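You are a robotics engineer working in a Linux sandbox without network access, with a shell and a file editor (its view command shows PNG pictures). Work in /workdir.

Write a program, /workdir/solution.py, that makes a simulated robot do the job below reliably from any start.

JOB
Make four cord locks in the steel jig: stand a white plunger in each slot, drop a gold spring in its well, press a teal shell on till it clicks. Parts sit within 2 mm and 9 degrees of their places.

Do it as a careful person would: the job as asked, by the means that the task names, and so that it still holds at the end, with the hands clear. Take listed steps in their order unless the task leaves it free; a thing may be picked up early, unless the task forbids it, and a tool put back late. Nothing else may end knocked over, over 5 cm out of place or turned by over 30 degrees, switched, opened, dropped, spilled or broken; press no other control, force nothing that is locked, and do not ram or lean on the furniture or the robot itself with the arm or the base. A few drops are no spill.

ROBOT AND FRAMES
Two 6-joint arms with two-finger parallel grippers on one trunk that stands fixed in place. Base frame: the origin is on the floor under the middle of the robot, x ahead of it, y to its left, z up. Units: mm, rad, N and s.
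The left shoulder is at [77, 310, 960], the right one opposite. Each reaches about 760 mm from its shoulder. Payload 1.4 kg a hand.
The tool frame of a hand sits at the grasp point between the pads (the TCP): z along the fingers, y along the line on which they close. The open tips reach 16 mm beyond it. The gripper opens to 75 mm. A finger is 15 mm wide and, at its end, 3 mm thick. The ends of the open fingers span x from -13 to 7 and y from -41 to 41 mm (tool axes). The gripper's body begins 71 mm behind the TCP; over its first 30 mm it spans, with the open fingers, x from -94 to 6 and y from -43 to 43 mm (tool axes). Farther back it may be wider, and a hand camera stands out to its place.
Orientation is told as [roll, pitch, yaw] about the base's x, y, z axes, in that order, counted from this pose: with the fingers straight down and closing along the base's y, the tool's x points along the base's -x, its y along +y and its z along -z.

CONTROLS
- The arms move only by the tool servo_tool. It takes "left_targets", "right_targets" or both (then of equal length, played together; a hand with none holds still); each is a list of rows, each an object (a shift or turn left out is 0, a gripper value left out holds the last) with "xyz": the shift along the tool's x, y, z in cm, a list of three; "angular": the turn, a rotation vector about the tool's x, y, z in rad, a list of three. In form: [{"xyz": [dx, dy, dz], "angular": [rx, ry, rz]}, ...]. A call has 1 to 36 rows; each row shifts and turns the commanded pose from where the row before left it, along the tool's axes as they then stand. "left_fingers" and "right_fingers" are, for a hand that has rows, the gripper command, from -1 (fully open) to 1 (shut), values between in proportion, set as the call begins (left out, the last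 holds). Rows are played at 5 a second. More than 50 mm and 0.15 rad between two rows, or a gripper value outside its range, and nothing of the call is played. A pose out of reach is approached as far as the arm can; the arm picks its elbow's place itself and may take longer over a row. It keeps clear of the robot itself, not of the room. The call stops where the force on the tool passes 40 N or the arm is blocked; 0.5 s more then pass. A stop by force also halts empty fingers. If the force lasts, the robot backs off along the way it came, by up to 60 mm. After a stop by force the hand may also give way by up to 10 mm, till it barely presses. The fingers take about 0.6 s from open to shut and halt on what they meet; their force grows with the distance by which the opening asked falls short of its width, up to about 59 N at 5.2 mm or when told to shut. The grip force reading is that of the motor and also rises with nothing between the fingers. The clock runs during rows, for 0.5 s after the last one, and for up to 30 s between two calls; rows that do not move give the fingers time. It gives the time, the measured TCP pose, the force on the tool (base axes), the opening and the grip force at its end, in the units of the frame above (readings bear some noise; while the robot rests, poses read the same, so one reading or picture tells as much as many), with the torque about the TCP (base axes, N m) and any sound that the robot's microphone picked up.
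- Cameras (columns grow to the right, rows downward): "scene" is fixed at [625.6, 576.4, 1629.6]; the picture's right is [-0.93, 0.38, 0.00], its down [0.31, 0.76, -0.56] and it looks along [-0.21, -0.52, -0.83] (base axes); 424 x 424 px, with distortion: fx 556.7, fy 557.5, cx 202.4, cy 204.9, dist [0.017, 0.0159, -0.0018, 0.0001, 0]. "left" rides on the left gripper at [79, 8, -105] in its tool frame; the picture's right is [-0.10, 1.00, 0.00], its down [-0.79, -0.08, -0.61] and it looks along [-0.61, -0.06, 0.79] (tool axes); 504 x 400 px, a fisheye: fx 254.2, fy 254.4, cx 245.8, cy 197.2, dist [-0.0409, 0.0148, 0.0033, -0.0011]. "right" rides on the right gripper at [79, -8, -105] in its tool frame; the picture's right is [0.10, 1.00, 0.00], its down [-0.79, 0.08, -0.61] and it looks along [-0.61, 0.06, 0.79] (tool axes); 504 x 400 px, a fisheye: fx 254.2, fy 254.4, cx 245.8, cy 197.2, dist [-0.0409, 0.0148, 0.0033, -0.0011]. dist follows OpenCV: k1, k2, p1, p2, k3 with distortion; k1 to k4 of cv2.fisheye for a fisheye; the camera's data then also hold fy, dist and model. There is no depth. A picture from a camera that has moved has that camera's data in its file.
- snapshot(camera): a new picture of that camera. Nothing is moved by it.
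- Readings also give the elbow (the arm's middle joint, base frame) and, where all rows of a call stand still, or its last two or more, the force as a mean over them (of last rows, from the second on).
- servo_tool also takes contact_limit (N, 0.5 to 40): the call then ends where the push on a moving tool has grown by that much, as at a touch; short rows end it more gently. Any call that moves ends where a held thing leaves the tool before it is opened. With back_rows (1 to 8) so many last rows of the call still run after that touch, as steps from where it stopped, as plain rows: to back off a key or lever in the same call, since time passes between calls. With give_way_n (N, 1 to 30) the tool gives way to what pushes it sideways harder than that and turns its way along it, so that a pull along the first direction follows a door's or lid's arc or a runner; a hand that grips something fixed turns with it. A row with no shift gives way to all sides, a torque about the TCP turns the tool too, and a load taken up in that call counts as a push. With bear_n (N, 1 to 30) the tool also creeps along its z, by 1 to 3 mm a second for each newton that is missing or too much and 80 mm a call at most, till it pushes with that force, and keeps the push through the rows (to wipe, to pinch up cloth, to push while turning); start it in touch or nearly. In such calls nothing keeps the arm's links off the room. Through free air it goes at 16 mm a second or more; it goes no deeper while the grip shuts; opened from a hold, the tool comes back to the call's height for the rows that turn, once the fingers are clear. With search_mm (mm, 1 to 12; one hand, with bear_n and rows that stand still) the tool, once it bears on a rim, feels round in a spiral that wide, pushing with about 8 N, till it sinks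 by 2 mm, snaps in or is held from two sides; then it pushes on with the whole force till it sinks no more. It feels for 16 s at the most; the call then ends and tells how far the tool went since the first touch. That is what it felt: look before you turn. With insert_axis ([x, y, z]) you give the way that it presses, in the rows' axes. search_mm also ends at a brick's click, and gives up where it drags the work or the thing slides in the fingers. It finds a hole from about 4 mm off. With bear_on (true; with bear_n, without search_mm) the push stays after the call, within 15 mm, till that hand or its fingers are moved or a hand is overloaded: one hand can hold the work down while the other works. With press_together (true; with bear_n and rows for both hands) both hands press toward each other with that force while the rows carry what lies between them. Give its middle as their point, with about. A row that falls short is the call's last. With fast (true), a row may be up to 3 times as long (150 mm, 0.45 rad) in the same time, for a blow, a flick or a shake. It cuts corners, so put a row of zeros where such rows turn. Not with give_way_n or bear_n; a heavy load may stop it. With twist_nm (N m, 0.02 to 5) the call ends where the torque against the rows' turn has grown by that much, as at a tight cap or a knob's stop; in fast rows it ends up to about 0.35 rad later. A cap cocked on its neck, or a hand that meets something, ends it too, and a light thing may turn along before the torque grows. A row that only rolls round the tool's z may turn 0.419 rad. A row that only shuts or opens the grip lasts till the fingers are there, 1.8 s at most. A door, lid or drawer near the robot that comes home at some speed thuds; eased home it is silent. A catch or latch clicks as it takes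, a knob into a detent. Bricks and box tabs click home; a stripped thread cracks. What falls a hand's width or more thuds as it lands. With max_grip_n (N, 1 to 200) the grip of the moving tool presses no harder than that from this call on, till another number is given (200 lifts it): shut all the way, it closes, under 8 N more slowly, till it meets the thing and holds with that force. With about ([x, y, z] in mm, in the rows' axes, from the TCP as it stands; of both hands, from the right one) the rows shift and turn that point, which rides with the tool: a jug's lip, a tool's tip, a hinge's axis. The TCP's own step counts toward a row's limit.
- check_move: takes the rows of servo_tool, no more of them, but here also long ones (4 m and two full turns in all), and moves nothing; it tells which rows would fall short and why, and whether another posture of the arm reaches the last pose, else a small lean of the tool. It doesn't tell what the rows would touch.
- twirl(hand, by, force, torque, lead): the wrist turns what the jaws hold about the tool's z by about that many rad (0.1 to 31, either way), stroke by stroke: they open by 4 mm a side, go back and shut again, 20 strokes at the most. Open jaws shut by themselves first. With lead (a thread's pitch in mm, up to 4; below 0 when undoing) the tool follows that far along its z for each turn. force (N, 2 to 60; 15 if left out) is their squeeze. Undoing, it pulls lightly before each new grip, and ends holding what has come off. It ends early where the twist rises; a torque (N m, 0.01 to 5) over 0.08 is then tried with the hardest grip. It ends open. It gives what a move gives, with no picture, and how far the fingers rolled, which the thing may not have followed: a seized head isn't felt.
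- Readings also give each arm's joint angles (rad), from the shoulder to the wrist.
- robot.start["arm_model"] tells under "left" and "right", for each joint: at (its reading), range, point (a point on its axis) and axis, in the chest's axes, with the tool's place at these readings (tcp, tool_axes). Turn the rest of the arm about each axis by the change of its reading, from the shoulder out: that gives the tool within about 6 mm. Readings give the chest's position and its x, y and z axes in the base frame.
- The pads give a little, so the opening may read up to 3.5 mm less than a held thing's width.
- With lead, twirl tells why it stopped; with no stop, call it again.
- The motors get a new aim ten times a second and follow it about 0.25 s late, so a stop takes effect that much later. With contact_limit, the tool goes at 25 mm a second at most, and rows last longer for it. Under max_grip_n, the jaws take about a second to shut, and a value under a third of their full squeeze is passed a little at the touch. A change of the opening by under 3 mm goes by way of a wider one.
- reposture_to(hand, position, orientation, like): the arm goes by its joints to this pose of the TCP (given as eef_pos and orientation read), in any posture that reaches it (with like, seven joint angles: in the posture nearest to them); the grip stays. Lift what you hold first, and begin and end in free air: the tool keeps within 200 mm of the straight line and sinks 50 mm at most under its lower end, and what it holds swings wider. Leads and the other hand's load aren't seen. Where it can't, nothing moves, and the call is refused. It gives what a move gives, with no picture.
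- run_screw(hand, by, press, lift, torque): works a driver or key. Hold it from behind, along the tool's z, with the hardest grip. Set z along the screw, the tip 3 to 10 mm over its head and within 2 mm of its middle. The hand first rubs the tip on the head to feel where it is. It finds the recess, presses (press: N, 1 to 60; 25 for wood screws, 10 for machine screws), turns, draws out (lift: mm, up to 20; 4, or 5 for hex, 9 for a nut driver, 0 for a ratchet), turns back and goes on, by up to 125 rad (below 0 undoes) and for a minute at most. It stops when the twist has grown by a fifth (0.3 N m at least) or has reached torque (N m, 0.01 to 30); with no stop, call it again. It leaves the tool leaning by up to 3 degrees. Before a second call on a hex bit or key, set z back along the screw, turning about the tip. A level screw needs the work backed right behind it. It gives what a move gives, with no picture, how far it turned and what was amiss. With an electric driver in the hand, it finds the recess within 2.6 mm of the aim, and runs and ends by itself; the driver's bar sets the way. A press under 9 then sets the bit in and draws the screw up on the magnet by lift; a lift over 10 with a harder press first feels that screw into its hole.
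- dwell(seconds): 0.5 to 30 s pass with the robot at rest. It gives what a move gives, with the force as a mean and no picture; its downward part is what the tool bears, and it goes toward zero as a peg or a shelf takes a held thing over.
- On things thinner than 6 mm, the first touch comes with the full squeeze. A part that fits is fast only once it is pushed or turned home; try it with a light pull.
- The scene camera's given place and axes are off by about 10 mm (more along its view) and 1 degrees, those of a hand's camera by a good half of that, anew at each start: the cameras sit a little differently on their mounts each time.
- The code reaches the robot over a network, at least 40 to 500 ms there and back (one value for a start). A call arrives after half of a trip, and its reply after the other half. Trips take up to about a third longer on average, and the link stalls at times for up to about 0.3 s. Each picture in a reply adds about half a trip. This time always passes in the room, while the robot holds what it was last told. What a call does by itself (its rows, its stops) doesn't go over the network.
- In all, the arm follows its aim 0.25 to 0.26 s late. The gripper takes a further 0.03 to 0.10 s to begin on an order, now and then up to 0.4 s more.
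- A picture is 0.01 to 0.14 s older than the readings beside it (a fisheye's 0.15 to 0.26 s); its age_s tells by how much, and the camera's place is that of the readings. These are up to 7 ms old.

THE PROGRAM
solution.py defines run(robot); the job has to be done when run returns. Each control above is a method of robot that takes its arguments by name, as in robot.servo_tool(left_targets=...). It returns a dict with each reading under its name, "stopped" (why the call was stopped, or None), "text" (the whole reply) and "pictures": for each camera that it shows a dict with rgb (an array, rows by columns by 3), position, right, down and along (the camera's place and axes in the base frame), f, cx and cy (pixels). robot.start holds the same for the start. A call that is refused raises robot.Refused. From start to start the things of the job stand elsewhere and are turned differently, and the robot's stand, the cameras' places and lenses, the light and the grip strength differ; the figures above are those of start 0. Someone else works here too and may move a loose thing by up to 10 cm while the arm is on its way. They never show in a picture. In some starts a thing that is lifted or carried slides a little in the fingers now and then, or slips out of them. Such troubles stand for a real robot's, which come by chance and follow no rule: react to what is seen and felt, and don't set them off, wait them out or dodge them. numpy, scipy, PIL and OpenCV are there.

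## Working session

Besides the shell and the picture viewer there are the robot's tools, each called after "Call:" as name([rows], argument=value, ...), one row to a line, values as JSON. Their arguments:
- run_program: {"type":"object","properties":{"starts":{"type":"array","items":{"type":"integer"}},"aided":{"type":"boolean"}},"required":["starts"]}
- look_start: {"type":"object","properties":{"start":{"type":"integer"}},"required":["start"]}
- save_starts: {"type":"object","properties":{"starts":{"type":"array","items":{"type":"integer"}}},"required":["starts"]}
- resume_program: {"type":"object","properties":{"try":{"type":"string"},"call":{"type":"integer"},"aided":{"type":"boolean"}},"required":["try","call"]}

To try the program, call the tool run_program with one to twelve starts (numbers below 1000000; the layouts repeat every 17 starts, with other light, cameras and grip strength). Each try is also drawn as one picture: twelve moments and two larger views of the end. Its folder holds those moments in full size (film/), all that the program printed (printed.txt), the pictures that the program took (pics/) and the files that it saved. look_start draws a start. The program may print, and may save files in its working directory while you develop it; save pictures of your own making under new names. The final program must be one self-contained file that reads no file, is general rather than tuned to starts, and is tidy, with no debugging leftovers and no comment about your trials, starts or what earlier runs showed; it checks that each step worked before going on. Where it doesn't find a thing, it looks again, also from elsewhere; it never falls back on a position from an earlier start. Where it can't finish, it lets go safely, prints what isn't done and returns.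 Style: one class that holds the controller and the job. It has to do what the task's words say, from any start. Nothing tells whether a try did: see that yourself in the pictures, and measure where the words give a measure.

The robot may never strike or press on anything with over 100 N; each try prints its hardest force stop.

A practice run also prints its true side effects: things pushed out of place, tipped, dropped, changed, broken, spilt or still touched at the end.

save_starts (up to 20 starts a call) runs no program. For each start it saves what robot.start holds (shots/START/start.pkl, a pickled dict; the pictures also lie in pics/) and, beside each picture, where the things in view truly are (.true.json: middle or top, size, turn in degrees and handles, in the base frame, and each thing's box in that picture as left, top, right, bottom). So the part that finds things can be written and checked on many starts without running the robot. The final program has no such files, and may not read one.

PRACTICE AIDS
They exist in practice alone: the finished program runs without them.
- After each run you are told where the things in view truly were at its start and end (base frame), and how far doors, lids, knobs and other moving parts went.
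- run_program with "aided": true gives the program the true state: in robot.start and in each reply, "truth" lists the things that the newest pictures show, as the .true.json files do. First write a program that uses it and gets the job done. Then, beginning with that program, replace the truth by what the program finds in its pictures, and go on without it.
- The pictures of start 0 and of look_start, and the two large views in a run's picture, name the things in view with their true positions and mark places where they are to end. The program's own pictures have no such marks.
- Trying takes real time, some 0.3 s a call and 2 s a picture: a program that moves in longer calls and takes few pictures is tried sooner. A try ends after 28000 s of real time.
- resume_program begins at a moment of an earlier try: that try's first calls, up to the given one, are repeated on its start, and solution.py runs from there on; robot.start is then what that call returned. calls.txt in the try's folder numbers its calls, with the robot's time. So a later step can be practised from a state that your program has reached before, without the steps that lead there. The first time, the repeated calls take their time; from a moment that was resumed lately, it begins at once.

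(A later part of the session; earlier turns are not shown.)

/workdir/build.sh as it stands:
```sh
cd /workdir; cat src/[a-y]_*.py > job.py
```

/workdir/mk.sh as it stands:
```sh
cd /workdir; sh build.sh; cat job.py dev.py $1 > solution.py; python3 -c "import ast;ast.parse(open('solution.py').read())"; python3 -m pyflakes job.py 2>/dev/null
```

```bash
cd /workdir; cat src/e_z_loose* src/f_motion*
```

```text
    # ---------------------------------------------------------------- the table

    def solids(self):
        """The fixtures and the parts that stand in them, each as a frame and two corners of a box."""
        return [(self.fixture_pose(name), corners) for name, size in FIXTURES.items()
                for corners in [(BOX - UP) * size[:3]] + [corners for _, corners in self.standing(name)]]

    def cast(self, eye, rays):
        """How far rays go until they meet the table or a known thing, and whether it is such a thing."""
        depth = table = (self.state[TABLE_STATE] - eye[..., 2]) / np.minimum(rays[..., 2], -0.01)
        for (centre, axes), corners in self.solids():
            low, high = ((corner - (eye - centre) @ axes) / (rays @ axes + 1e-9) for corner in corners)
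            enter, leave = np.minimum(low, high).max(-1), np.maximum(low, high).min(-1)
            depth = np.where((enter > 0) & (enter < np.minimum(leave, depth)), enter, depth)
        return depth, depth < table

    def level(self, points):
        """Height of the table or the known thing under these points."""
        return 2000 - self.cast(points * [1, 1, 0] + 2000 * UP, -UP)[0]

    def gaps(self, points):
        """How far points lie beside each fixture."""
        poses = [self.fixture_pose(name) for name in FIXTURES]
        return np.array([np.linalg.norm(np.maximum(np.abs((points - centre) @ axes)[..., :2] - np.divide(size[:2], 2), 0), axis=-1)
                         for (centre, axes), size in zip(poses, FIXTURES.values())])

    def nearest_fixture(self, point):
        return list(FIXTURES)[np.argmin(self.gaps(point))]

    def balance(self, view, camera):
        """A picture's depths, where it shows a fixture, its colours with the fixtures grey, and the table's colour."""
        rays = self.rays(view, camera, np.moveaxis(np.indices(view.free.shape)[::-1], 0, -1))
        depth, fixture = self.cast(camera[0], rays)
        image, near = cv2.GaussianBlur(view.image, (0, 0), 0.7), (view.free > 0) & (rays[..., 2] < -0.3)
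        if (fixture & near).sum() > 300:
            grey = np.median(image[fixture & near], 0) + 1
            image = np.float32(image * grey.mean() / grey)
        around = near & ~fixture & (cv2.dilate(np.uint8(fixture), np.ones((41, 41))) > 0)
        return depth, fixture, image, np.median(image[around if around.sum() > 1000 else near], 0)

    def chart_clutter(self):
        """Map how high other things may stand: up to where the pictures show bare table behind them."""
        ground = np.moveaxis(np.mgrid[2:CHART:5, 2 - CHART:CHART:5, 0:1][..., 0], 0, -1) + self.state[TABLE_STATE] * UP
        points = ground + np.arange(0, CLUTTER, 10.0)[:, None, None, None] * UP
        gaps = self.gaps(ground).min(0)
        bare, count = 0.02 * (gaps < 45), 0.02
        for view in self.overviews:
            camera = self.camera_at(view.hand, view.posture, self.state)
            depth, fixture, image, table = self.balance(view, camera)
            tint, usual = (colour - colour.mean(-1, keepdims=True) for colour in (image, table))
            wood = (unit(tint) @ unit(usual) > 0.94) & (tint @ usual / (image.mean(-1) + 20) > 0.4 * usual @ usual / (table.mean() + 20))
            shown = view.free * ~ndimage.binary_dilation(fixture, iterations=3) * np.minimum(1, 250 / depth) ** 3
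            values = sample(np.float32(np.dstack([wood * shown, shown])), self.project(view, camera, points))
            bare, count = bare + values[..., 0], count + values[..., 1]
        heights = ndimage.grey_opening(10 * np.cumprod(bare / count < 0.4, 0).sum(0) * (gaps > 9), 2)
        self.clutter = cv2.dilate(np.kron(heights, np.ones((5, 5))).astype(np.float32), np.ones((7, 7)))

    def chart_relief(self):
        """Map the heights of the table, the fixtures and the parts in them, one cell a millimetre."""
        self.relief = np.full_like(self.clutter, self.state[TABLE_STATE])
        for (centre, axes), corners in self.solids():
            cells = (centre + np.array(list(product(*corners.T))) @ axes.T)[:, 1::-1] + [CHART, 0]
            cv2.fillConvexPoly(self.relief, cv2.convexHull(np.int32(np.round(8 * cells))), centre[2] + corners[1, 2], shift=3)

    @staticmethod
    def charted(chart, points):
        cells = np.clip(np.round(points[..., :2] + [0, CHART]).astype(int), 0, np.subtract(chart.shape, 1))
        return chart[cells[..., 0], cells[..., 1]]

    def overlap(self, pose, opening):
        """How far the gripper has to rise to clear the table, the fixtures and the parts in them."""
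        points = pose[0] + gripper_shape(opening) @ pose[1].T
        return max(0.0, 0.4 + (self.charted(self.relief, points) - points[:, 2]).max())

    def free_spots(self):
        """Points among the fixtures where the table is bare."""
        ground = np.mgrid[:CHART:10, -CHART:CHART:10, 0:1].reshape(3, -1).T + self.state[TABLE_STATE] * UP
        gaps = self.gaps(ground).min(0)
        near = ground[gaps < 30, :2]
        among = Delaunay(near).find_simplex(ground[:, :2]) >= 0
        return ground[among & (gaps > 28) & (gaps < 110) & (self.charted(cv2.dilate(self.clutter, np.ones((51, 51))), ground) == 0)]

    # ---------------------------------------------------------------- finding loose parts

    def evidence(self, view, name, place):
        """Layers of a picture: how like the part a pixel is, whether it counts, its depth, tone and edge direction."""
        anchor = self.nearest_fixture(place)
        camera = compose(self.fixture_pose(anchor), self.camera_on(view, anchor, view.state))
        depth, _, image, table = self.balance(view, camera)
        tones, (red, green, blue) = np.log(image + 20), np.moveaxis(image, -1, 0)

        def usual(layer, size):
            low, span = layer.min(), np.ptp(layer) + 1e-6
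            return low + cv2.medianBlur(np.uint8((layer - low) / span * 255 + 0.5), size) * span / 255

        if name == "shell":
            like = (np.minimum(green, 1.2 * blue) - red) / (green + 25) / 0.2 - 0.4
        elif name == "spring":
            yellow = image @ unit(np.cross([1, 1, 1], table)) / (green + 60) * (red > 0.9 * green)
            like = (yellow - np.maximum(usual(yellow, 21), -0.005)) / 0.04 - 0.15
        else:
            white = tones.min(-1)
            like = np.minimum((white - usual(white, 61)) / 0.25 - 0.2, (0.6 - np.ptp(tones, axis=-1)) / 0.2)
        counts = view.free.copy()
        for fixture in ("jig", name):
            for kind, corners in self.standing(fixture):
                if kind == name:
                    self.fill_hull(counts, view, relative(camera, self.fixture_pose(fixture)), list(product(*corners.T)))
        layers = np.dstack([np.clip(like, 0, 1), counts, depth, tones.mean(-1), edge_field(view.image, 0.8)])
        return SimpleNamespace(view=view, camera=camera, layers=np.float32(layers))

    def read_layers(self, sight, layers, points):
        """The layers at points in the room, with no count for points that a fixture hides, and their pixels."""
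        pixels = self.project(sight.view, sight.camera, points)
        values = sample(layers, pixels)
        values[..., 1] *= np.clip((values[..., 2] - np.linalg.norm(points - sight.camera[0], axis=-1) + 4) / 3, 0, 1)
        return values, pixels @ [1, 1j]

    def resemblance(self, sights, name, trials):
        """How well the pictures show a part for each of these trials."""
        ring, tangents, rounding, flat, marks = part_shape(name)
        axes, scores, weights = Rotation.from_euler("ZXY", trials[:, 3:]).as_matrix(), 0.0, 0.0
        for sight in sights:
            toward = unit(sight.camera[0] - trials[:, :3])
            if name == "spring":  # being round, it always faces the camera
                axes[..., 0] = unit(np.cross(toward, axes[..., 2]))
                axes[..., 1] = np.cross(axes[..., 2], axes[..., 0])
            eye = np.einsum("ni,nij->nj", toward, axes)
            normals = np.cross(eye[:, None] * np.copysign(1, eye[:, None, 1:2]), tangents)
            lengths, normals = np.linalg.norm(normals, axis=-1) + 0.1, unit(normals)
            rim = ring + flat * np.tanh(6 * normals) + rounding * normals
            local = np.hstack([0.5 * rim, rim - 1.2 * normals, rim, rim + 1.6 * normals,
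                               np.tile(marks[:, 1:].reshape(-1, 3), (len(trials), 1, 1))])
            values, pixels = self.read_layers(sight, sight.layers, trials[:, None, :3] + local @ axes.transpose(0, 2, 1))
            core, inner, edge, outer, spots = np.split(values, len(ring) * np.arange(1, 5), 1)
            across = np.exp(2j * np.angle(np.subtract(*np.split(pixels, len(ring) * np.arange(1, 5), 1)[1::2])))
            straight = edge[..., 4] * across.real + edge[..., 5] * across.imag
            weight = lengths / lengths.sum(1, keepdims=True) * np.minimum(inner[..., 1], edge[..., 1])
            score = 0.4 * core[..., 0] + 0.6 * inner[..., 0] - 0.7 * outer[..., 0] * outer[..., 1] + EDGE_TRUST[name] * straight
            spots = spots.reshape(len(trials), len(marks), 5, 6)
            darker = np.tanh((np.sort(spots[:, :, 1:, 3])[..., 2] - spots[:, :, 0, 3]) / 0.35)
            facing = np.clip((eye @ marks[:, 0].T - 0.2) / 0.4, 0, 1) * spots[:, :, 0, 1]
            scores = scores + (weight * score).sum(1) + 0.25 * (facing * (darker - 0.4)).sum(1)
            weights = weights + 0.3 + 0.7 * weight.sum(1)
        return scores / weights

    def refine(self, sights, name, trials, free, rounds=7, keep=8):
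        """Improve the best of these trials by ever smaller random steps; its score, and the trial."""
        random = np.random.default_rng(0)
        for size in 0.72 ** np.arange(rounds + 1):
            scores = self.resemblance(sights, name, trials) - 0.12 * np.sin(2 * trials[:, 4]) ** 2
            best = trials[np.argsort(-scores)[:keep]]
            steps = random.normal(0, size * np.array(free), (30 * keep, 6)) * (random.random((30 * keep, 6)) < 0.7)
            trials = np.vstack([best, np.resize(best, steps.shape) + steps])
        return scores.max(), best[0]

    def candidates(self, sights, name, middle, radius):
        """Points about a place, clear of the clutter, where the pictures agree on something like the part."""
        steps = np.arange(-radius, radius + 1, 2.0)
        ground = np.stack(np.broadcast_arrays(middle[0] + steps, middle[1] + steps[:, None], 0.0), -1)
        points = ground + (self.level(ground) + np.array([2.0, 6.0, 11.0, 16.0])[:, None, None])[..., None] * UP
        total, count = 0.0, 0.5
        for sight in sights:
            like, counts, depth = np.moveaxis(sight.layers[..., :3], -1, 0)
            if name == "plunger":
                like = (like + np.linalg.norm(sight.layers[..., 4:], axis=-1)) / 2
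            blob = cv2.GaussianBlur(like * counts, (0, 0), PARTS[name][0] / 6 + 1)
            values = self.read_layers(sight, np.dstack([blob, counts, depth]), points)[0]
            total, count = total + np.sqrt(values[..., 0]) * values[..., 1], count + values[..., 1]
        score, points, found = (total / count * (self.charted(self.clutter, ground) == 0)).ravel(), points.reshape(-1, 3), []
        while len(found) < 14 and score.max() > 0.2:
            found.append(points[np.argmax(score)])
            score[np.linalg.norm((points - found[-1])[:, :2], axis=1) < 4 + PARTS[name][0] / 3] = 0
        return found

    def locate(self, sights, name, seeds):
        """The score and the trial of the likeliest loose part about these points."""
        random, fits = np.random.default_rng(0), []
        for seed in seeds:
            trials = np.c_[random.normal(seed, 1 + PARTS[name][0] / 12, (1500, 3)), random.uniform(-np.pi, np.pi, (1500, 3))]
            standing, cocked, lying = np.split(trials, 3)
            standing[:, 4:], cocked[:, 4], lying[:, 4] = 0.0, 0.0, np.pi / 2
            lying[:, 2] = self.level(lying[:, :3]) + PARTS[name][1] / 2
            fits += [self.refine(sights, name, some, [2, 2, 2, 0.2, 0.05, 0.25], 2, 5) for some in (standing, cocked, lying)]
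        fits = [fit for fit in fits if not self.charted(self.clutter, fit[1])]
        fits = [self.refine(sights, name, trial + flip[None], [1.5, 1.5, 1.5, 0.15, 0.15, 0.25])
                for _, trial in sorted(fits, key=lambda fit: -fit[0])[:4] for flip in FLIPS]
        return max(fits, key=lambda fit: fit[0], default=(0.0, None))

    def settle(self, name, trial):
        """Correct a trial by what is known of how a part comes to rest."""
        trial = trial.copy()
        if name == "spring":
            axis = trial_pose(trial)[1][:, 2]
            trial[3:] = heading_of(np.copysign(1, axis[2]) * axis), 0.0, np.arccos(abs(axis[2]))
        square = np.round(trial[4:] / (np.pi / 2))
        rested = np.r_[trial[:4], square * np.pi / 2]
        if square[0] % 2:
            rested[5] = trial[5]
        rested[2] = self.level(trial[:3]) + extent(name, trial_pose(rested)[1][2])
        return rested if np.all(np.abs(rested - trial)[[2, 4, 5]] < [5.0, 0.45, 0.45]) else trial

    def homes(self, name, slots):
        """The empty pockets and slots for a part, each with the trial of a part that stands there."""
        places = [("jig", slot, SEATED[name]) for slot in slots]
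        places += [(name, pocket, -PARTS[name][3]) for pocket in range(4) if pocket not in self.stock[name]]
        return [(fixture, index, self.standing_trial(name, fixture, index, foot)) for fixture, index, foot in places]

    def standing_trial(self, name, fixture, index, foot):
        return np.r_[self.seat(fixture, index, foot + PARTS[name][2] / 2), self.yaw(fixture), 0.0, 0.0]

    # ---------------------------------------------------------------- motion

    def play(self, hand, poses, opening=None, rest=1, **options):
        """Lead a hand through read poses, then let it rest."""
        arm, rows = self.arms[hand], []
        for before, after in zip([arm.command] + poses, poses):
            shift, axes = relative(after, before)
            rows.append({"xyz": (shift / 10).tolist(), "angular": turn_of(axes).tolist()})
        options[hand + "_targets"] = rows + [{"xyz": [0.0, 0.0, 0.0]}] * rest
        if opening is not None:
            options[hand + "_fingers"] = float(np.clip(1 - 2 * opening / MAX_OPENING, -1, 1))
        self.reading = self.robot.servo_tool(**options)
        arm.command = poses[-1] if poses else arm.command
        if self.reading["stopped"] or distance(arm.command, self.read_pose(hand)) > 35:
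            arm.command = self.read_pose(hand)
        if arm.held and opening is None and self.reading[hand + "_opening"] < 1.0:
            self.stray, arm.held = self.foot(hand), None
            raise Setback(f"a part slipped out of the {hand} hand")
        if self.reading["stopped"] and poses:
            raise Setback(f"the {hand} arm was stopped: {self.reading['stopped']}")

    def route(self, hand, goal, step=40.0):
        """Read poses from the last command to a goal: straight if near, else by the joints; a long way ends slowly."""
        arm, start = self.arms[hand], self.arms[hand].command
        first, last = self.solve(hand, start)[0], self.solve(hand, goal)[0]
        swing, shift = turn_of(start[1].T @ goal[1]), goal[0] - start[0]
        parts = np.linspace(0, 1, 2 + int(distance(start, goal) / min(step / 6, 2.5)))
        poses = [(start[0] + shift * part, start[1] @ turn(swing * part)) for part in parts]
        if np.abs(last - first).max() > 0.3 and (np.linalg.norm(shift[:2]) > 30 or np.linalg.norm(swing) > 0.3):
            for k in range(1, len(parts) - 1):
                position, axes = self.chain(arm, first + (last - first) * parts[k])[0]
                poses[k] = np.r_[position[:2], poses[k][0][2]], axes
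        bends = np.abs(np.diff([self.solve(hand, pose)[0] for pose in poses], axis=0)).max(1)
        effort = np.cumsum([max(np.linalg.norm(a[0] - b[0]) / step, np.linalg.norm(turn_of(a[1].T @ b[1])) / 0.11, bend / 0.13)
                            for a, b, bend in zip(poses, poses[1:], bends)])
        marks = np.linspace(0, effort[-1], int(effort[-1]) + 2)[1:]
        if distance(start, goal) > 25 and step > 10:
            marks = np.r_[marks[:-1], effort[-1] - np.array([0.4, 0.12, 0.0]) * marks[0]]
        return [poses[1 + min(np.searchsorted(effort, mark), len(effort) - 1)] for mark in marks]

    def go(self, hand, true, step=40.0, rest=2, **options):
        """Move to a true pose."""
        goal = self.read_for(hand, true)
        if self.solve(hand, goal)[1] < -0.03:
            raise Setback(f"a pose is out of the {hand} arm's reach")
        poses = self.route(hand, goal, step)
        while len(poses) > 32:
            self.play(hand, poses[:24], rest=0)
            poses = poses[24:]
        self.play(hand, poses, rest=rest, **options)

    def shift(self, hand, vector, step=5.0, **options):
        """Shift a hand's command along a straight line."""
        position, axes = self.arms[hand].command
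        count = int(np.linalg.norm(vector) / step) + 1
        self.play(hand, [(position + vector * k / count, axes) for k in range(1, count + 1)], **options)

    def steer(self, hand, true, gain=1.0, step=5.0):
        """Shift the command by what the tool lacks of a true pose."""
        arm, goal = self.arms[hand], self.read_for(hand, true)
        position = arm.command[0] + gain * (goal[0] - self.read_pose(hand)[0])
        self.play(hand, self.route(hand, (position, goal[1]), step), rest=0)

    def miss(self, hand, true):
        """How far the tool is from a true pose; its height counts little."""
        return np.linalg.norm((true[0] - self.true_pose(hand)[0]) * [1, 1, 0.3])

    def align(self, hand, target, tolerance, observe):
        """Bring the tool to a pose that moves with what is observed, against the joints' friction."""
        for _ in range(3):
            for _ in range(6):
                if self.miss(hand, target()) > tolerance:
                    self.steer(hand, target(), gain=0.7)
                if self.push(hand) > 12:
                    raise Setback(f"something is in the {hand} hand's way")
            observe()
            if self.miss(hand, target()) < tolerance + 0.25:
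                return
        if self.miss(hand, target()) > 3.0:
            raise Setback(f"the {hand} hand does not get to its place")

    def watch(self, hand, name):
        """Look at a fixture from close by."""
        for _ in range(2):
            if name in self.look(hand, name).matched:
                return
        raise Setback(f"the {name} fixture is not where it was")

    def overhead(self, hand, true):
        """The pose at travelling height over a true pose, drawn in as far as the reach requires."""
        position = np.r_[true[0][:2], self.state[TABLE_STATE] + TRAVEL]
        inward = unit((self.arms[hand].upright[0] - position) * [1, 1, 0])
        for _ in range(30):
            angles, margin = self.solve(hand, self.read_for(hand, (position, true[1])))
            if angles[2] > ELBOW.travel and margin > -0.02:
                break
            position = position + 3 * inward
        return position, true[1]

    def rise(self, hand):
        """Leave a fixture upward."""
        if self.true_pose(hand)[0][2] < self.state[TABLE_STATE] + TRAVEL - 15:
            self.shift(hand, 25 * UP, step=13.0, rest=0)
            self.go(hand, self.overhead(hand, self.true_pose(hand)), rest=0)

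    def park(self, hand):
        home = np.array([260.0, 460.0 * SIDE[hand], 980.0]), tool_axes(0.0)
        if distance(home, self.true_pose(hand)) > 80:
            self.rise(hand)
            self.go(hand, home, rest=0)

    def make_room(self, hand):
        for other in HANDS:
            if other != hand:
                self.park(other)
```

```bash
cd /workdir; cat src/g_plan*; cat dev.py x6.py x7.py
```

```text
    # ---------------------------------------------------------------- planning

    def yaw(self, name):
        return self.state[FIXTURE_STATE[name]][2]

    def pose_of(self, part):
        """A part's middle and axes; one in a pocket goes with its holder."""
        if part.pocket is None:
            return trial_pose(part.trial)
        return trial_pose(self.standing_trial(part.name, part.name, part.pocket, -PARTS[part.name][3]))

    def strain(self, hand, pose, opening):
        """How awkward a true pose is; infinite where it is out of reach or a known thing is in the way."""
        points = pose[0] + gripper_shape(opening) @ pose[1].T
        if self.solve(hand, pose)[1] < -0.45 or points[:, 0].min() < TRUNK or self.overlap(pose, opening) > 1:
            return np.inf
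        read = self.read_for(hand, pose)
        angles, margin = self.solve(hand, read)
        margin = min(margin, self.solve(hand, raised(read, 30.0))[1])
        if margin < 0:
            return np.inf
        cluttered = np.any(self.charted(self.clutter, points) > points[:, 2] - self.state[TABLE_STATE] + 1)
        return 2 * max(0.0, 0.1 - margin) + 2 * max(0.0, ELBOW.good - angles[2]) ** 2 + 0.02 * abs(angles[5]) + 10 * cluttered

    def stance(self, name, hand, endwise, tilt, slot):
        """The cost and the heading, told from the jig's yaw, of the best way to hold a part in a slot."""
        point, opening = self.seat("jig", slot, RELEASE[name] + GRIP_HEIGHT[name]), PARTS[name][not endwise] + 9
        turns = np.arange(8) * np.pi / 4 if name == "spring" else np.array([0.0, np.pi]) + endwise * np.pi / 2
        return min((self.strain(hand, grip_pose(point, self.yaw("jig") + angle, tilt), opening), angle) for angle in turns)

    def grips(self, name, pose, leeways=LEEWAYS[:1]):
        """The ways to take a part with this pose, each with its cost and the tilt that would stand the part upright."""
        (centre, axes), height, grips = pose, PARTS[name][2], []
        level = centre[2] + extent(name, axes[2]) - height + GRIP_HEIGHT[name]
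        sides = [turn(angle * UP)[:, 1] for angle in np.arange(0, 2 * np.pi, np.pi / (4 if name == "spring" else 2))]
        for closing, (room, shift), tilt in product(sides + [UP, -UP], leeways, TILTS):
            if abs(axes[2] @ closing) > 0.4:
                continue
            heading, span = heading_of(axes @ closing) - np.pi / 2, PARTS[name][np.argmax(np.abs(closing))]
            ahead, own = turn(heading * UP)[:, 0], axes
            if name == "spring" and ahead @ axes[:, 2] < -0.7:  # either end may be its head
                own = axes * [1, -1, -1]
            lean = 0.0 if closing[2] else np.arctan2(ahead @ own[:, 2], own[2, 2])
            tool = grip_pose(np.r_[(centre + (10 - height / 2) * own[:, 2] + shift * ahead)[:2], level], heading, tilt)
            lift = self.overlap(tool, span + room)
            tool = raised(tool, lift)
            edge = np.linspace([-6, 0, TIP], [7, 0, TIP], 14) @ tool[1].T + tool[0] - centre
            edge = edge[edge[:, 2] < edge[:, 2].min() + 1.5]
            if lift > 0.5 and edge[:, 2].min() > -1.2 or np.abs(edge @ ahead).min() > 0.6 * extent(name, ahead @ axes) + 0.3:
                continue
            endwise = name != "spring" and abs(closing[0]) > 0.9
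            cost = 2 * (tilt - TILT.easy) ** 2 + 0.3 * endwise + abs(closing[2]) + 0.1 * (leeways[0][0] - room + abs(shift))
            grips += [SimpleNamespace(
                hand=hand, endwise=endwise, tilt=tilt, upright=tilt + lean, span=span, opening=span + room, low=lift > 0.5,
                direct=axes[2, 2] > 0.9999 and tilt >= TILT.easy and not shift,
                hold=relative((centre, own), tool), pose=relative(tool, pose),
                cost=cost + self.strain(hand, tool, span + room) + self.random.uniform(0, 0.3 * self.setbacks))
                for hand in HANDS]
        return [grip for grip in grips if grip.cost < np.inf]

    def erecting(self, name, pose):
        """The cost of gripping a lying part so that it can be stood upright, even if it lies a little askew."""
        heads = [pose[1][:, 2], -pose[1][:, 2]][:1 + (name == "spring")]
        return min(max(self.strain(hand, grip_pose(np.r_[pose[0][:2], self.state[TABLE_STATE] + 7.5], heading_of(head) + skew,
                                                   TILT.least), PARTS[name][0] + 11) for skew in (-0.12, 0.12))
                   for hand in HANDS for head in heads)

    def detour(self, name, grips, onward):
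        """The cost, the grip and the tool's pose of a good way to set a part on the table, for gripping it anew.

        The part is stood upright where that can be done; else it is laid so that the next grip can do so.
        """
        spots, found = self.free_spots(), []
        ways = [(grip, tilt, (tool_axes(0.0, tilt) @ grip.hold[1])[2, 2]) for grip in grips
                for tilt in {grip.tilt, np.clip(grip.upright, TILT.least, TILT.most)}]
        for some, rate in (([way for way in ways if way[2] > 0.995], onward),
                           ([way for way in ways if abs(way[2]) < 0.5], partial(self.erecting, name))):
            costs = np.array([grip.cost + 3 * min(abs(up), 1 - up) for grip, _, up in some])
            for attempt in range(3000 if some and len(spots) else 0):
                index = np.argmin(costs + self.random.exponential(0.3 + attempt / 500, len(costs)) * 10)
                (grip, tilt, _), spot = some[index], self.random.choice(spots)
                tool_turn = tool_axes(self.random.uniform(-np.pi, np.pi), tilt)
                offset, axes = compose((0.0, tool_turn), grip.hold)
                centre = spot + extent(name, axes[2]) * UP
                tool = raised((centre - offset, tool_turn), min(5.0, self.overlap((centre - offset, tool_turn), grip.opening)))
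                cost = costs[index] + self.strain(grip.hand, tool, grip.opening)
                if cost < np.inf and (cost := cost + rate((centre, axes))) < np.inf:
                    found.append((cost, grip, tool))
                if len(found) >= 12:
                    break
            if found:
                break
        return min(found, key=lambda way: way[0], default=(np.inf, None, None))

    def plan(self, parts, slots):
        """The part to take next and its grip; then its slot and the heading there, or else a pose on the table.

        Parts are paired with slots so that the remaining pairs stay feasible. A stray part comes first.
        """
        name, stance = parts[0].name, cache(partial(self.stance, parts[0].name))

        def direct(grips, slot):
            ways = [(grip, *stance(grip.hand, grip.endwise, grip.tilt, slot)) for grip in grips if grip.direct]
            return min(((grip.cost + cost, grip, angle) for grip, cost, angle in ways),
                       key=lambda way: way[0], default=(np.inf, None, None))

        def onward(pose):
            return direct(self.grips(name, (pose[0], turn(heading_of(pose[1][:, 0]) * UP))), slot)[0]

        self.chart_relief()
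        grips = [self.grips(name, self.pose_of(part), LEEWAYS if part.pocket is None else LEEWAYS[:1])
                 for part in parts[:len(slots)]]
        ways = [{slot: direct(some, slot) for slot in slots} for some in grips]
        order = min(permutations(slots, len(ways)),
                    key=lambda order: sum(min(way[slot][0], 3.0) ** 2 for way, slot in zip(ways, order)))
        index = 0 if parts[0].pocket is None else np.argmax([way[slot][0] for way, slot in zip(ways, order)])
        cost, grip, angle = ways[index][slot := order[index]]
        if cost > REGRIP:
            other = self.detour(name, grips[index], onward)
            if other[0] + REGRIP < cost:
                return parts[index], other[1], None, other[2]
        if cost == np.inf:
            raise Setback(f"no way is found to bring a {name} to slot {slot + 1}")
        return parts[index], grip, slot, angle


import pickle, time, traceback, copy
np.set_printoptions(suppress=True, linewidth=220, precision=2)
NM={'plunger':'white plunger','spring':'gold spring','shell':'teal shell'}
LOG=open('dev.txt','w',buffering=1); out=print
def print(*a): out(*(('!!!',) if str(a[0]).startswith(('Setback','Giving','Not done')) else ()),*a,file=LOG)
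class Rec:
    def __init__(s, robot):
        s.r = robot; s.start = robot.start; s.Refused = robot.Refused; s.log = [('start', {}, robot.start)]; s.truth = robot.start.get('truth'); s.fix = {}
        s.things = {}; s.note(robot.start)
    def note(s, r):
        if r.get('truth'):
            s.truth = r['truth']
            for t in s.truth:
                if t['name'] not in NM.values():
                    o = s.fix.get(t['name'])
                    if o and np.linalg.norm(np.subtract(o['centre'], t['centre'])) > 4: print('!!! MOVED', t['name'], o['centre'], o['yaw'], t['centre'], t['yaw'])
                    s.fix[t['name']] = t
    def __getattr__(s, name):
        def f(**k):
            r = getattr(s.r, name)(**k); q = dict(r); q['pictures'] = {c: {a: b for a, b in p.items() if a != 'rgb'} for c, p in (r.get('pictures') or {}).items()}
            s.log.append((name, k, q)); s.note(r)
            if name != 'snapshot':
                h = k.get('hand') or ('left' if 'left_targets' in k else 'right')
                print('   ', len(s.log) - 1, h[0], 't', r['time_s'], r[h + '_eef_pos'], 'F', r[h + '_contact_force'], 'op', r[h + '_opening'], r[h + '_grip_force'], r['stopped'] or '', r.get('heard') or '')
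            return r
        return f
    def near(s, p, d=15):
        return [(t['name'][-6:], t['centre'], t['yaw'], t['tilt']) for t in s.truth or [] if t['name'] in NM.values() and np.linalg.norm(np.array(t['centre'])[:2] - p[:2]) < d]
class Dev(CordLockJob):
    def make_view(s, *a):
        v = CordLockJob.make_view(s, *a); v.n = len(s.robot.log) - 1; return v
    def world(s, fx, pose):
        F = s.robot.fix.get('steel jig' if fx == 'jig' else fx + ' holder')
        if not F: return None
        y = np.radians(F['yaw']); y += np.pi * np.round((s.yaw(fx) - y) / np.pi)
        return compose((np.r_[F['centre'][:2], 740 + FIXTURES[fx][2]], turn(y * UP)), relative(pose, s.fixture_pose(fx)))
    def measure(s, v, target=None):
        t0 = time.process_time(); CordLockJob.measure(s, v, target); hand = v.hand; a = s.arms[hand]; tool = s.true_pose(hand, v.read); msg = ''
        if a.held and target in s.found:
            nm = a.held.name; c = compose(compose(tool, a.held.pose), (np.array([0, 0, PARTS[nm][2] / 2]), np.eye(3))); w = s.world(target, c)
            T = [t for t in s.robot.truth or [] if t['name'] == NM[nm]]
            msg = f'foot {relative(compose(tool, a.held.pose), s.fixture_pose(target))[0]}'
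            if w and T:
                t = min(T, key=lambda t: np.linalg.norm(w[0] - t['centre'])); e = w[0] - t['centre']; hd = unit((tool[1] @ [-1, 0, 0]) * [1, 1, 0])
                msg += f" ERR {nm} {np.array([e @ hd, e @ np.cross(UP, hd), e[2]])} true {t['centre']} {t['yaw']} {t['tilt']}"
        elif target == 'jig': msg = str(s.robot.near(tool[0], 20))
        print('  look', v.n, hand[0], target, ' '.join(f"{n[:3]}{'' if n in v.matched else '!'}:" + ','.join(f'{a:.2f}/{b:.1f}' for a, b in m) for n, m in v.seen.items()), f'{time.process_time()-t0:.1f}s', msg)
        s.notes.append(('look', v.n, hand, s.state.copy(), a.mount, a.command, s.spread.copy(), copy.deepcopy((s.stages, s.stock, a.held, s.found))))
        return v
    def plan(s, parts, slots):
        t0 = time.process_time(); part, g, slot, goal = p = CordLockJob.plan(s, parts, slots)
        print('PLAN', part.name, part.pocket, f'{g.hand} end={g.endwise} tilt={g.tilt} up={g.upright:.2f} op={g.opening} low={g.low} cost={g.cost:.2f}', 'slot', slot, goal if slot is not None else (goal[0], np.arctan2(-goal[1][1, 0], -goal[1][0, 0]).round(2)), f'{time.process_time()-t0:.1f}s'); return p
    def truth_near(s, name, p, d=40):
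        T = {tuple(t['centre']): (t['centre'], t['yaw'], t['tilt']) for _, _, r in s.robot.log[-9:] for t in r.get('truth') or [] if t['name'] == NM[name]}
        return sorted([t for t in T.values() if np.linalg.norm(np.subtract(t[0], p)[:2]) < d], key=lambda t: np.linalg.norm(np.subtract(t[0], p)))[:2]
    def show(s, name, t):
        if t is None: return 'None'
        fx = s.nearest_fixture(t[:3]); w = s.world(fx, trial_pose(t)) or trial_pose(t)
        return f"{w[0].round(1)} ang {np.degrees((t[3:] + np.pi) % (2 * np.pi) - np.pi).round()} tilt {np.degrees(np.arccos(np.clip(w[1][2, 2], -1, 1))):.0f} TRUE {s.truth_near(name, w[0])}"
    def inspect(s, name, slots, place, radius):
        n = len(s.robot.log); t0 = time.process_time(); sc, t = CordLockJob.inspect(s, name, slots, place, radius)
        ids = [i for i in range(n, len(s.robot.log)) if s.robot.log[i][0] == 'snapshot']; s.notes.append(('inspect', name, slots, place, radius, ids, sc, t))
        print('!!! INSPECT', name, place.round(), radius, ids, f'score {sc:.2f}', s.show(name, t), f'{time.process_time()-t0:.0f}s'); return sc, t
    def settle(s, name, t):
        t = CordLockJob.settle(s, name, t); print('!!! SETTLE', s.show(name, t)); return t
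    def adopt(s, *a):
        ok = CordLockJob.adopt(s, *a)
        if ok: print('!!! ADOPTED', s.stages, s.stock)
        return ok
    def tamp(s, *a):
        ok = CordLockJob.tamp(s, *a); print('!!! TAMP', ok); return ok
    def refine(s, sights, name, trials, free, *a):
        sc, t = CordLockJob.refine(s, sights, name, trials, free, *a)
        if free[0] == 0.8:
            other = [CordLockJob.refine(s, sights, name, s.standing_trial(name, 'jig', k, SEATED[name])[None], free)[0] for k in range(4) if s.stages[k] == list(PARTS).index(name) and np.linalg.norm(s.seat('jig', k)[:2] - t[:2]) > 20][:1]
            print('SEEN', name, sights[0].view.n, f'{sc:.2f}', np.round(other, 2), s.show(name, t))
        elif free[0] == 3.0: print('!!! FOLLOW', sights[0].view.n, sights[0].view.matched, f'{sc:.2f}', (t - trials[0])[:2], s.show(name, t))
        return sc, t
    def chart_clutter(s):
        CordLockJob.chart_clutter(s); s.notes.append(('clutter', s.clutter[::5, ::5].copy(), s.state.copy()))
def run(robot):
    r = Rec(robot); J = Dev(r); J.notes = []
    try: go(J, r)
    except Exception: print(traceback.format_exc())
    finally:
        print('END stages', J.stages, 'calls', len(r.log)); out('END stages', J.stages, 'calls', len(r.log))
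        pickle.dump(r.log, open('log.pkl', 'wb')); pickle.dump(J.notes, open('notes.pkl', 'wb'))
def go(J,r):
    rng=np.random.default_rng(int(abs(r.start['left_eef_pos'][0])*10)); fit=J.fit_part
    todo={n:list(rng.permutation(['holder','table','jig','table'])[:DROPS]) for n in PARTS}; count={n:0 for n in PARTS}
    def fit_part(h,slot,ang):
        held=J.arms[h].held; name=held.name; done=sum(st>list(PARTS).index(name) for st in J.stages)
        if not todo[name] or done<count[name]: return fit(h,slot,ang)
        what=todo[name].pop(); count[name]=done+1
        if what=='holder': J.shift(h,rng.uniform(10,45)*UP,step=15)
        else:
            A=tool_axes(J.yaw('jig')+ang,held.tilt); P=J.seat('jig',slot,ENTRY[name]+rng.uniform(12,45))-A@held.pose[0]
            if what=='table': P=0.5*(P+J.true_pose(h)[0])+np.r_[rng.uniform(-30,30,2),0]; P[2]=rng.uniform(825,850)
            J.travel(h,(P,A)); J.go(h,(P,A))
        J.stray=J.foot(h); J.arms[h].held=None; print('!!! DROP',what,name,J.stray,len(r.log))
        J.shift(h,np.r_[rng.normal(0,2,2),8],opening=J.reading[h+'_opening']+14,rest=5)
        raise Setback('dropped')
    J.fit_part=fit_part; J.run()
DROPS=2
def go(J,r): J.run()
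```

```bash
cd /workdir; cat src/h_steps*
```

```text
    # ---------------------------------------------------------------- steps

    def survey(self):
        """Place the cameras relative to the fingers, and find all fixtures from several places."""
        starts = {hand: self.make_view(hand, self.robot.start["pictures"][hand]) for hand in HANDS}
        for hand in HANDS:
            self.make_room(hand)
            views = [starts[hand]]
            for x, y, z, heading in LOOKOUTS:
                self.go(hand, (np.array([x, y * SIDE[hand], z]), tool_axes(heading * SIDE[hand], TILT.easy)), opening=12.0)
                views.append(self.snap(hand))
            if not self.calibrate_fingers(views[:2]) and not self.calibrate_fingers(views[2:]):
                raise Setback(f"the {hand} camera does not show the fingers")
            for view in views:
                self.mask_gripper(view)
                self.overviews.append(self.measure(view))
        for hand in HANDS[::-1]:
            self.seek(hand, set(FIXTURES))
        if missing := set(FIXTURES) - self.found:
            raise Setback(f"fixtures not found: {', '.join(sorted(missing))}")
        self.chart_clutter()

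    def seek(self, hand, names):
        """Look over the table from further places, until these fixtures are found."""
        for x, y, z, heading in MORE_LOOKOUTS:
            if names <= self.found:
                return
            self.make_room(hand)
            self.go(hand, (np.array([x, y * SIDE[hand], z]), tool_axes(heading * SIDE[hand], 0.26)))
            self.overviews.append(self.look(hand))

    def travel(self, hand, true, opening=None):
        """Bring a hand over a pose, with the other one out of the way."""
        self.make_room(hand)
        self.rise(hand)
        self.go(hand, self.overhead(hand, true), opening=opening)

    def arrive(self, hand, name, target, opening=None):
        """Travel to over a pose at a fixture; find the fixture anew if it is not there any more."""
        for _ in range(2):
            self.travel(hand, target(), opening)
            if name in self.look(hand, name).matched:
                return
            self.play(hand, [], rest=5)
            if name in (view := self.look(hand, name)).matched:
                return
            self.found.discard(name)
            if not self.discover(view, name):
                self.seek(hand, {name})
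            self.found.add(name)
        raise Setback(f"the {name} fixture is not where it was")

    def follow(self, hand, part):
        """Look at a loose part, and correct its place."""
        sight = self.evidence(self.look(hand), part.name, part.trial[:3])
        score, trial = self.refine([sight], part.name, part.trial[None], [3.0, 3.0, 0.0, 0.0, 0.0, 0.0])
        if score < 0.6 * LIKENESS[part.name]:
            raise Setback(f"the {part.name} is not where it was")
        part.trial = trial

    def pick(self, part, grip):
        """Take a part out of its pocket, or from where it has come to rest."""
        hand, name, loose = grip.hand, part.name, part.pocket is None
        observe = partial(self.look, hand) if loose else partial(self.watch, hand, name)

        def target(over=0.0):
            return raised(compose(self.pose_of(part), grip.pose), over)

        if loose:
            self.travel(hand, target(), grip.opening)
            self.follow(hand, part)
            self.go(hand, target(28.0))
            self.follow(hand, part)
        else:
            self.arrive(hand, name, target, grip.opening)
            self.go(hand, target(20.0))
            observe()
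        self.steer(hand, target(11.0))
        self.steer(hand, target(3.0 * grip.low))
        self.align(hand, lambda: target(3.0 * grip.low), 0.7, observe)
        if grip.low:
            self.touch_down(hand)
        self.play(hand, [], opening=grip.span + 2.5)
        self.play(hand, [], opening=0.0, rest=3)
        self.loosen(name, 0.5, 0.005)
        observe()
        position, axes = self.true_pose(hand)
        self.stray = self.pose_of(part)[0]
        if not loose:
            self.stock[name].remove(part.pocket)
        if not max(1.0, grip.span - 3.5) < self.reading[hand + "_opening"] < grip.span + 1.5:
            raise Setback(f"the fingers closed to {self.reading[hand + '_opening']} mm on a {name}")
        tilt = np.arctan2(-axes[2, 0], -axes[2, 2])
        own = tool_axes(0.0, tilt).T @ tool_axes(0.0, grip.tilt) @ grip.hold[1]
        foot = axes.T @ (self.stray - position) * [1, 0, 1] - (PARTS[name][2] / 2 - 0.3) * own[:, 2]
        self.stray, self.arms[hand].held = None, SimpleNamespace(name=name, grip=grip, tilt=tilt, pose=(foot, own))
        self.shift(hand, 15 * UP)
        self.loosen(name, 0.7, 0.007)
        self.look(hand, None if loose else name)

    def foot(self, hand):
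        """Where the held part's foot is."""
        return compose(self.true_pose(hand), self.arms[hand].held.pose)[0]

    def let_go(self, hand):
        """Open the fingers a little, and draw them off upward."""
        if self.arms[hand].held:
            self.stray, self.arms[hand].held = self.foot(hand), None
        self.play(hand, [], opening=self.reading[hand + "_opening"] + 9, rest=3)
        self.shift(hand, 22 * UP)

    def set_down(self, hand, pose):
        """Set the held part on the table."""
        self.travel(hand, pose)
        self.look(hand)
        self.go(hand, raised(pose, 25.0))
        self.steer(hand, raised(pose, 6.0))
        self.touch_down(hand)
        self.let_go(hand)

    def fit_part(self, hand, slot, angle):
        """Bring the held part to a slot of the jig, and fit it there."""
        held = self.arms[hand].held
        name, start = held.name, ENTRY[held.name]

        def target(height, offset=(0.0, 0.0)):
            axes = tool_axes(self.yaw("jig") + angle, held.tilt)
            return self.seat("jig", slot, height) + turn(self.yaw("jig") * UP) @ np.r_[offset, 0] - axes @ held.pose[0], axes

        def sunk():
            return self.foot(hand)[2] - self.seat("jig", slot)[2]

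        self.arrive(hand, "jig", lambda: target(start))
        self.go(hand, target(start + 20))
        self.watch(hand, "jig")
        self.steer(hand, target(start + 10))
        for offset in PECKS:
            self.steer(hand, target(start + 3, offset))
            self.align(hand, partial(target, start + 3, offset), 0.45, partial(self.watch, hand, "jig"))
            done = getattr(self, "fit_" + name)(hand, sunk)
            self.loosen("jig", 0.2, 0.002)
            if done:
                break
            self.shift(hand, (start + 7 - sunk() + self.lead(hand)) * UP)
            self.watch(hand, "jig")
        else:
            raise Setback(f"a {name} does not go in at slot {slot + 1}")
        self.let_go(hand)
        seated = self.standing_trial(name, "jig", slot, SEATED[name])
        sight = self.evidence(self.look(hand, "jig"), name, seated[:3])
        if self.refine([sight], name, seated[None], [0.8, 0.8, 0.4, 0.03, 0.08, 0.03])[0] < SEEN[name]:
            raise Setback(f"no {name} is seen at slot {slot + 1}")
        self.stray = None
        self.stages[slot] += 1

    def tamp(self, slot):
        """With the fingertips, press home a shell that has fallen onto its plunger; true at a click."""
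        self.chart_relief()
        ways = product(HANDS, (False, True), [tilt for tilt in TILTS if tilt >= TILT.easy])
        _, angle, hand, tilt = min((cost + tilt, angle, hand, tilt) for hand, endwise, tilt in ways
                                   for cost, angle in [self.stance("shell", hand, endwise, tilt, slot)])

        def target(over):
            axes = tool_axes(self.yaw("jig") + angle, tilt)
            return self.seat("jig", slot, PARTS["shell"][2] + over) - axes @ [6.0, 0.0, TIP], axes

        self.arrive(hand, "jig", partial(target, 0.0), opening=2.0)
        self.go(hand, target(25.0))
        self.watch(hand, "jig")
        self.steer(hand, target(8.0))
        self.align(hand, partial(target, 8.0), 0.6, partial(self.watch, hand, "jig"))
        clicked = self.press(hand, 26.0, 18.0)
        self.shift(hand, (10 + self.lead(hand)) * UP)
        self.loosen("jig", 0.5, 0.005)
        return clicked

    def lead(self, hand):
        """How far the command lies under the tool."""
        return (self.read_pose(hand)[0] - self.arms[hand].command[0])[2]

    def push(self, hand):
        return self.reading[hand + "_contact_force"][2]

    def press(self, hand, way, force):
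        """Lower the command by this way at most, until the tool pushes with this force; true at a click."""
        while way > 0 and self.push(hand) < force and self.lead(hand) < force + 2:
            self.shift(hand, -min(way, 2.0) * UP, rest=0)
            way -= 2.0
            if self.reading.get("heard"):
                return True
        return False

    def wiggle(self, hand, sink, radius):
        """Lower the command along a narrow helix."""
        position, axes = self.arms[hand].command
        parts = np.arange(1, 9) / 8
        circle = np.c_[np.cos(4 * np.pi * parts), np.sin(4 * np.pi * parts), 0 * parts] * radius * (parts < 1)[:, None]
        self.play(hand, [(position + offset - sink * part * UP, axes) for part, offset in zip(parts, circle)])

    def relax(self, hand):
        """Take the push off the tool."""
        self.shift(hand, max(0.0, self.lead(hand) - 1.5) * UP)

    def touch_down(self, hand):
        """Lower the tool until it, or what it holds, rests lightly on what lies under it."""
        self.press(hand, 18.0, 4.0)
        if self.push(hand) < 4.0 and self.lead(hand) < 6.0:
            raise Setback(f"the {hand} hand feels nothing under it")
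        self.relax(hand)

    def fit_plunger(self, hand, sunk):
        """Lower a plunger into its slot until it stands on the bottom."""
        self.press(hand, 16.0, 5.0)
        for radius in (1.2, 2.2):
            if sunk() > SEATED["plunger"] + 1.2:
                self.wiggle(hand, 0.5, radius)
                self.press(hand, 8.0, 6.0)
        self.relax(hand)
        self.watch(hand, "jig")
        return sunk() < SEATED["plunger"] + 2.5

    def fit_spring(self, hand, sunk):
        """Lower a spring into the plunger's well, from where it drops the rest of the way."""
        depth = RELEASE["spring"]
        self.press(hand, sunk() - depth + 4.0 - self.lead(hand), 4.0)
        if sunk() > depth:
            self.wiggle(hand, 1.0, 1.5)
            self.press(hand, sunk() - depth + 4.0 - self.lead(hand), 4.0)
        self.watch(hand, "jig")
        return sunk() < depth

    def fit_shell(self, hand, sunk):
        """Slide a shell over plunger and spring, and press until it clicks."""
        clicked = self.press(hand, 30.0, 8.0) or sunk() < 7.0 and self.press(hand, 14.0, 20.0)
        self.relax(hand)
        return clicked

    # ---------------------------------------------------------------- stray parts

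    def outlook(self, hand, place, side):
        """The cost and the pose for looking at a place, this far round from the arm's own direction."""
        heading = heading_of(place - self.arms[hand].upright[0]) + side
        over, ways = np.r_[place[:2], self.state[TABLE_STATE] + 100], []
        for back, tilt in product((15, 60, 110, -25), (TILT.easy, 0.35, 0.53)):
            pose = over - back * turn(heading * UP)[:, 0], tool_axes(heading, tilt)
            ways.append((self.strain(hand, pose, MAX_OPENING) + abs(back - 15) / 100 + tilt, pose))
        return min(ways, key=lambda way: way[0])

    def inspect(self, name, slots, place, radius):
        """Look at a place from several sides; the score and the trial of the likeliest part there."""
        self.chart_relief()
        ways = {hand: [self.outlook(hand, place, side) for side in (-1.5, -0.5, 0.5, 1.5)] for hand in HANDS}
        hand, views = min(HANDS, key=lambda hand: sum(min(cost, 3.0) for cost, _ in ways[hand])), []
        for cost, pose in ways[hand]:
            if cost < 3.0:
                self.make_room(hand)
                self.rise(hand)
                self.go(hand, pose, opening=70.0)
                views.append(self.look(hand))
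        if len(views) < 2:
            return 0.0, None
        sights = [self.evidence(view, name, place) for view in views]
        seeds = [trial[:3] for _, _, trial in self.homes(name, slots) if np.linalg.norm((trial[:3] - place)[:2]) < radius]
        return self.locate(sights, name, seeds + self.candidates(sights, name, place, radius))

    def find(self, name, slots):
        """The trial of the stray part; it is sought where it was last, then farther and farther from there."""
        ring = [self.stray + 150 * turn(sixth * np.pi / 3 * UP)[:, 0] for sixth in range(6)]
        for place in [self.stray, *ring, *(self.fixture_pose(fixture)[0] for fixture in FIXTURES)]:
            score, trial = self.inspect(name, slots, place, 100.0)
            if score > 0.8 * LIKENESS[name] and np.linalg.norm((trial[:3] - place)[:2]) > 40:
                score, trial = self.inspect(name, slots, trial[:3], 20.0)
            if score > LIKENESS[name]:
                self.stray = trial[:3]
                return trial
        self.stray = None
        raise Setback(f"a {name} is lost")

    def adopt(self, name, slots, trial):
        """Book the stray part if it stands in a pocket or a slot."""
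        for fixture, index, home in self.homes(name, slots):
            offset, axes = relative(trial_pose(trial), trial_pose(home))
            upright = abs(axes[2, 2]) > 0.9 if name == "spring" else axes[2, 2] > 0.9 and abs(axes[0, 0]) > 0.93
            if upright and np.linalg.norm(offset[:2]) < 3 + PARTS[name][1] / 4 and offset[2] < 5.5:
                if fixture != "jig":
                    self.stock[name].append(index)
                elif name != "shell" or self.tamp(index):
                    self.stages[index] += 1
                else:
                    return False
                self.stray = None
                return True
        return False

    def free_hands(self):
        """After a setback, set aside what a hand still holds, and draw the hands off."""
        for hand, arm in self.arms.items():
            if arm.held:
                self.rise(hand)
                self.chart_relief()
                pose = self.detour(arm.held.name, [arm.held.grip], lambda pose: 0.0)[2]
                if pose is None:
                    self.press(hand, TRAVEL + 20, 4.0)
                    self.let_go(hand)
                else:
                    self.set_down(hand, pose)
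            elif self.true_pose(hand)[0][2] < self.state[TABLE_STATE] + TRAVEL / 2:
                self.let_go(hand)

    # ---------------------------------------------------------------- the job

    def advance(self, name, slots):
        """Fit one more part of a kind, or bring it a step nearer to that."""
        parts = [SimpleNamespace(name=name, pocket=pocket) for pocket in self.stock[name]]
        if self.stray is not None:
            trial = self.find(name, slots)
            if self.adopt(name, slots, trial):
                return
            parts.insert(0, SimpleNamespace(name=name, pocket=None, trial=self.settle(name, trial)))
        part, grip, slot, goal = self.plan(parts, slots)
        self.pick(part, grip)
        if slot is None:
            self.set_down(grip.hand, goal)
        else:
            self.fit_part(grip.hand, slot, goal)

    def complete(self, stage, name):
        """Fit a part of this kind at every slot that is ready for it."""
        steps = 0
        while (slots := [slot for slot in range(4) if self.stages[slot] == stage]) and (
                self.stock[name] or self.stray is not None or any(arm.held for arm in self.arms.values())):
            try:
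                if self.setbacks:
                    self.free_hands()
                self.advance(name, slots)
            except Setback as setback:
                print(f"Setback: {setback}.")
                self.setbacks += 1
            steps += 1
            if self.stages.count(stage) < len(slots):
                steps = self.setbacks = 0
            elif steps >= PATIENCE:
                self.free_hands()
                if self.stray is None and self.stock[name]:
                    self.stock[name].pop()
                self.stray, steps = None, 0

    def run(self):
        try:
            self.survey()
            for stage, name in enumerate(PARTS):
                self.complete(stage, name)
        except (Setback, self.robot.Refused) as setback:
            print(f"Giving up: {setback}.")
        for step in (self.free_hands, *(partial(self.park, hand) for hand in HANDS)):
            with suppress(Setback, self.robot.Refused):
                step()
        for slot, stage in enumerate(self.stages):
            if stage < len(PARTS):
                print(f"Not done: slot {slot + 1} lacks its {', '.join(list(PARTS)[stage:])}.")
        if min(self.stages) == len(PARTS):
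            print("All four cord locks are made.")


def run(robot):
    CordLockJob(robot).run()
```

```bash
cd /workdir; sh mk.sh x7.py; rm -rf runs/016_start18/pics/*scene* ; df -h /workdir | tail -1; du -sh runs
```

```text
/dev/vda        252G  1.9G   80G   3% /
431M	runs
```

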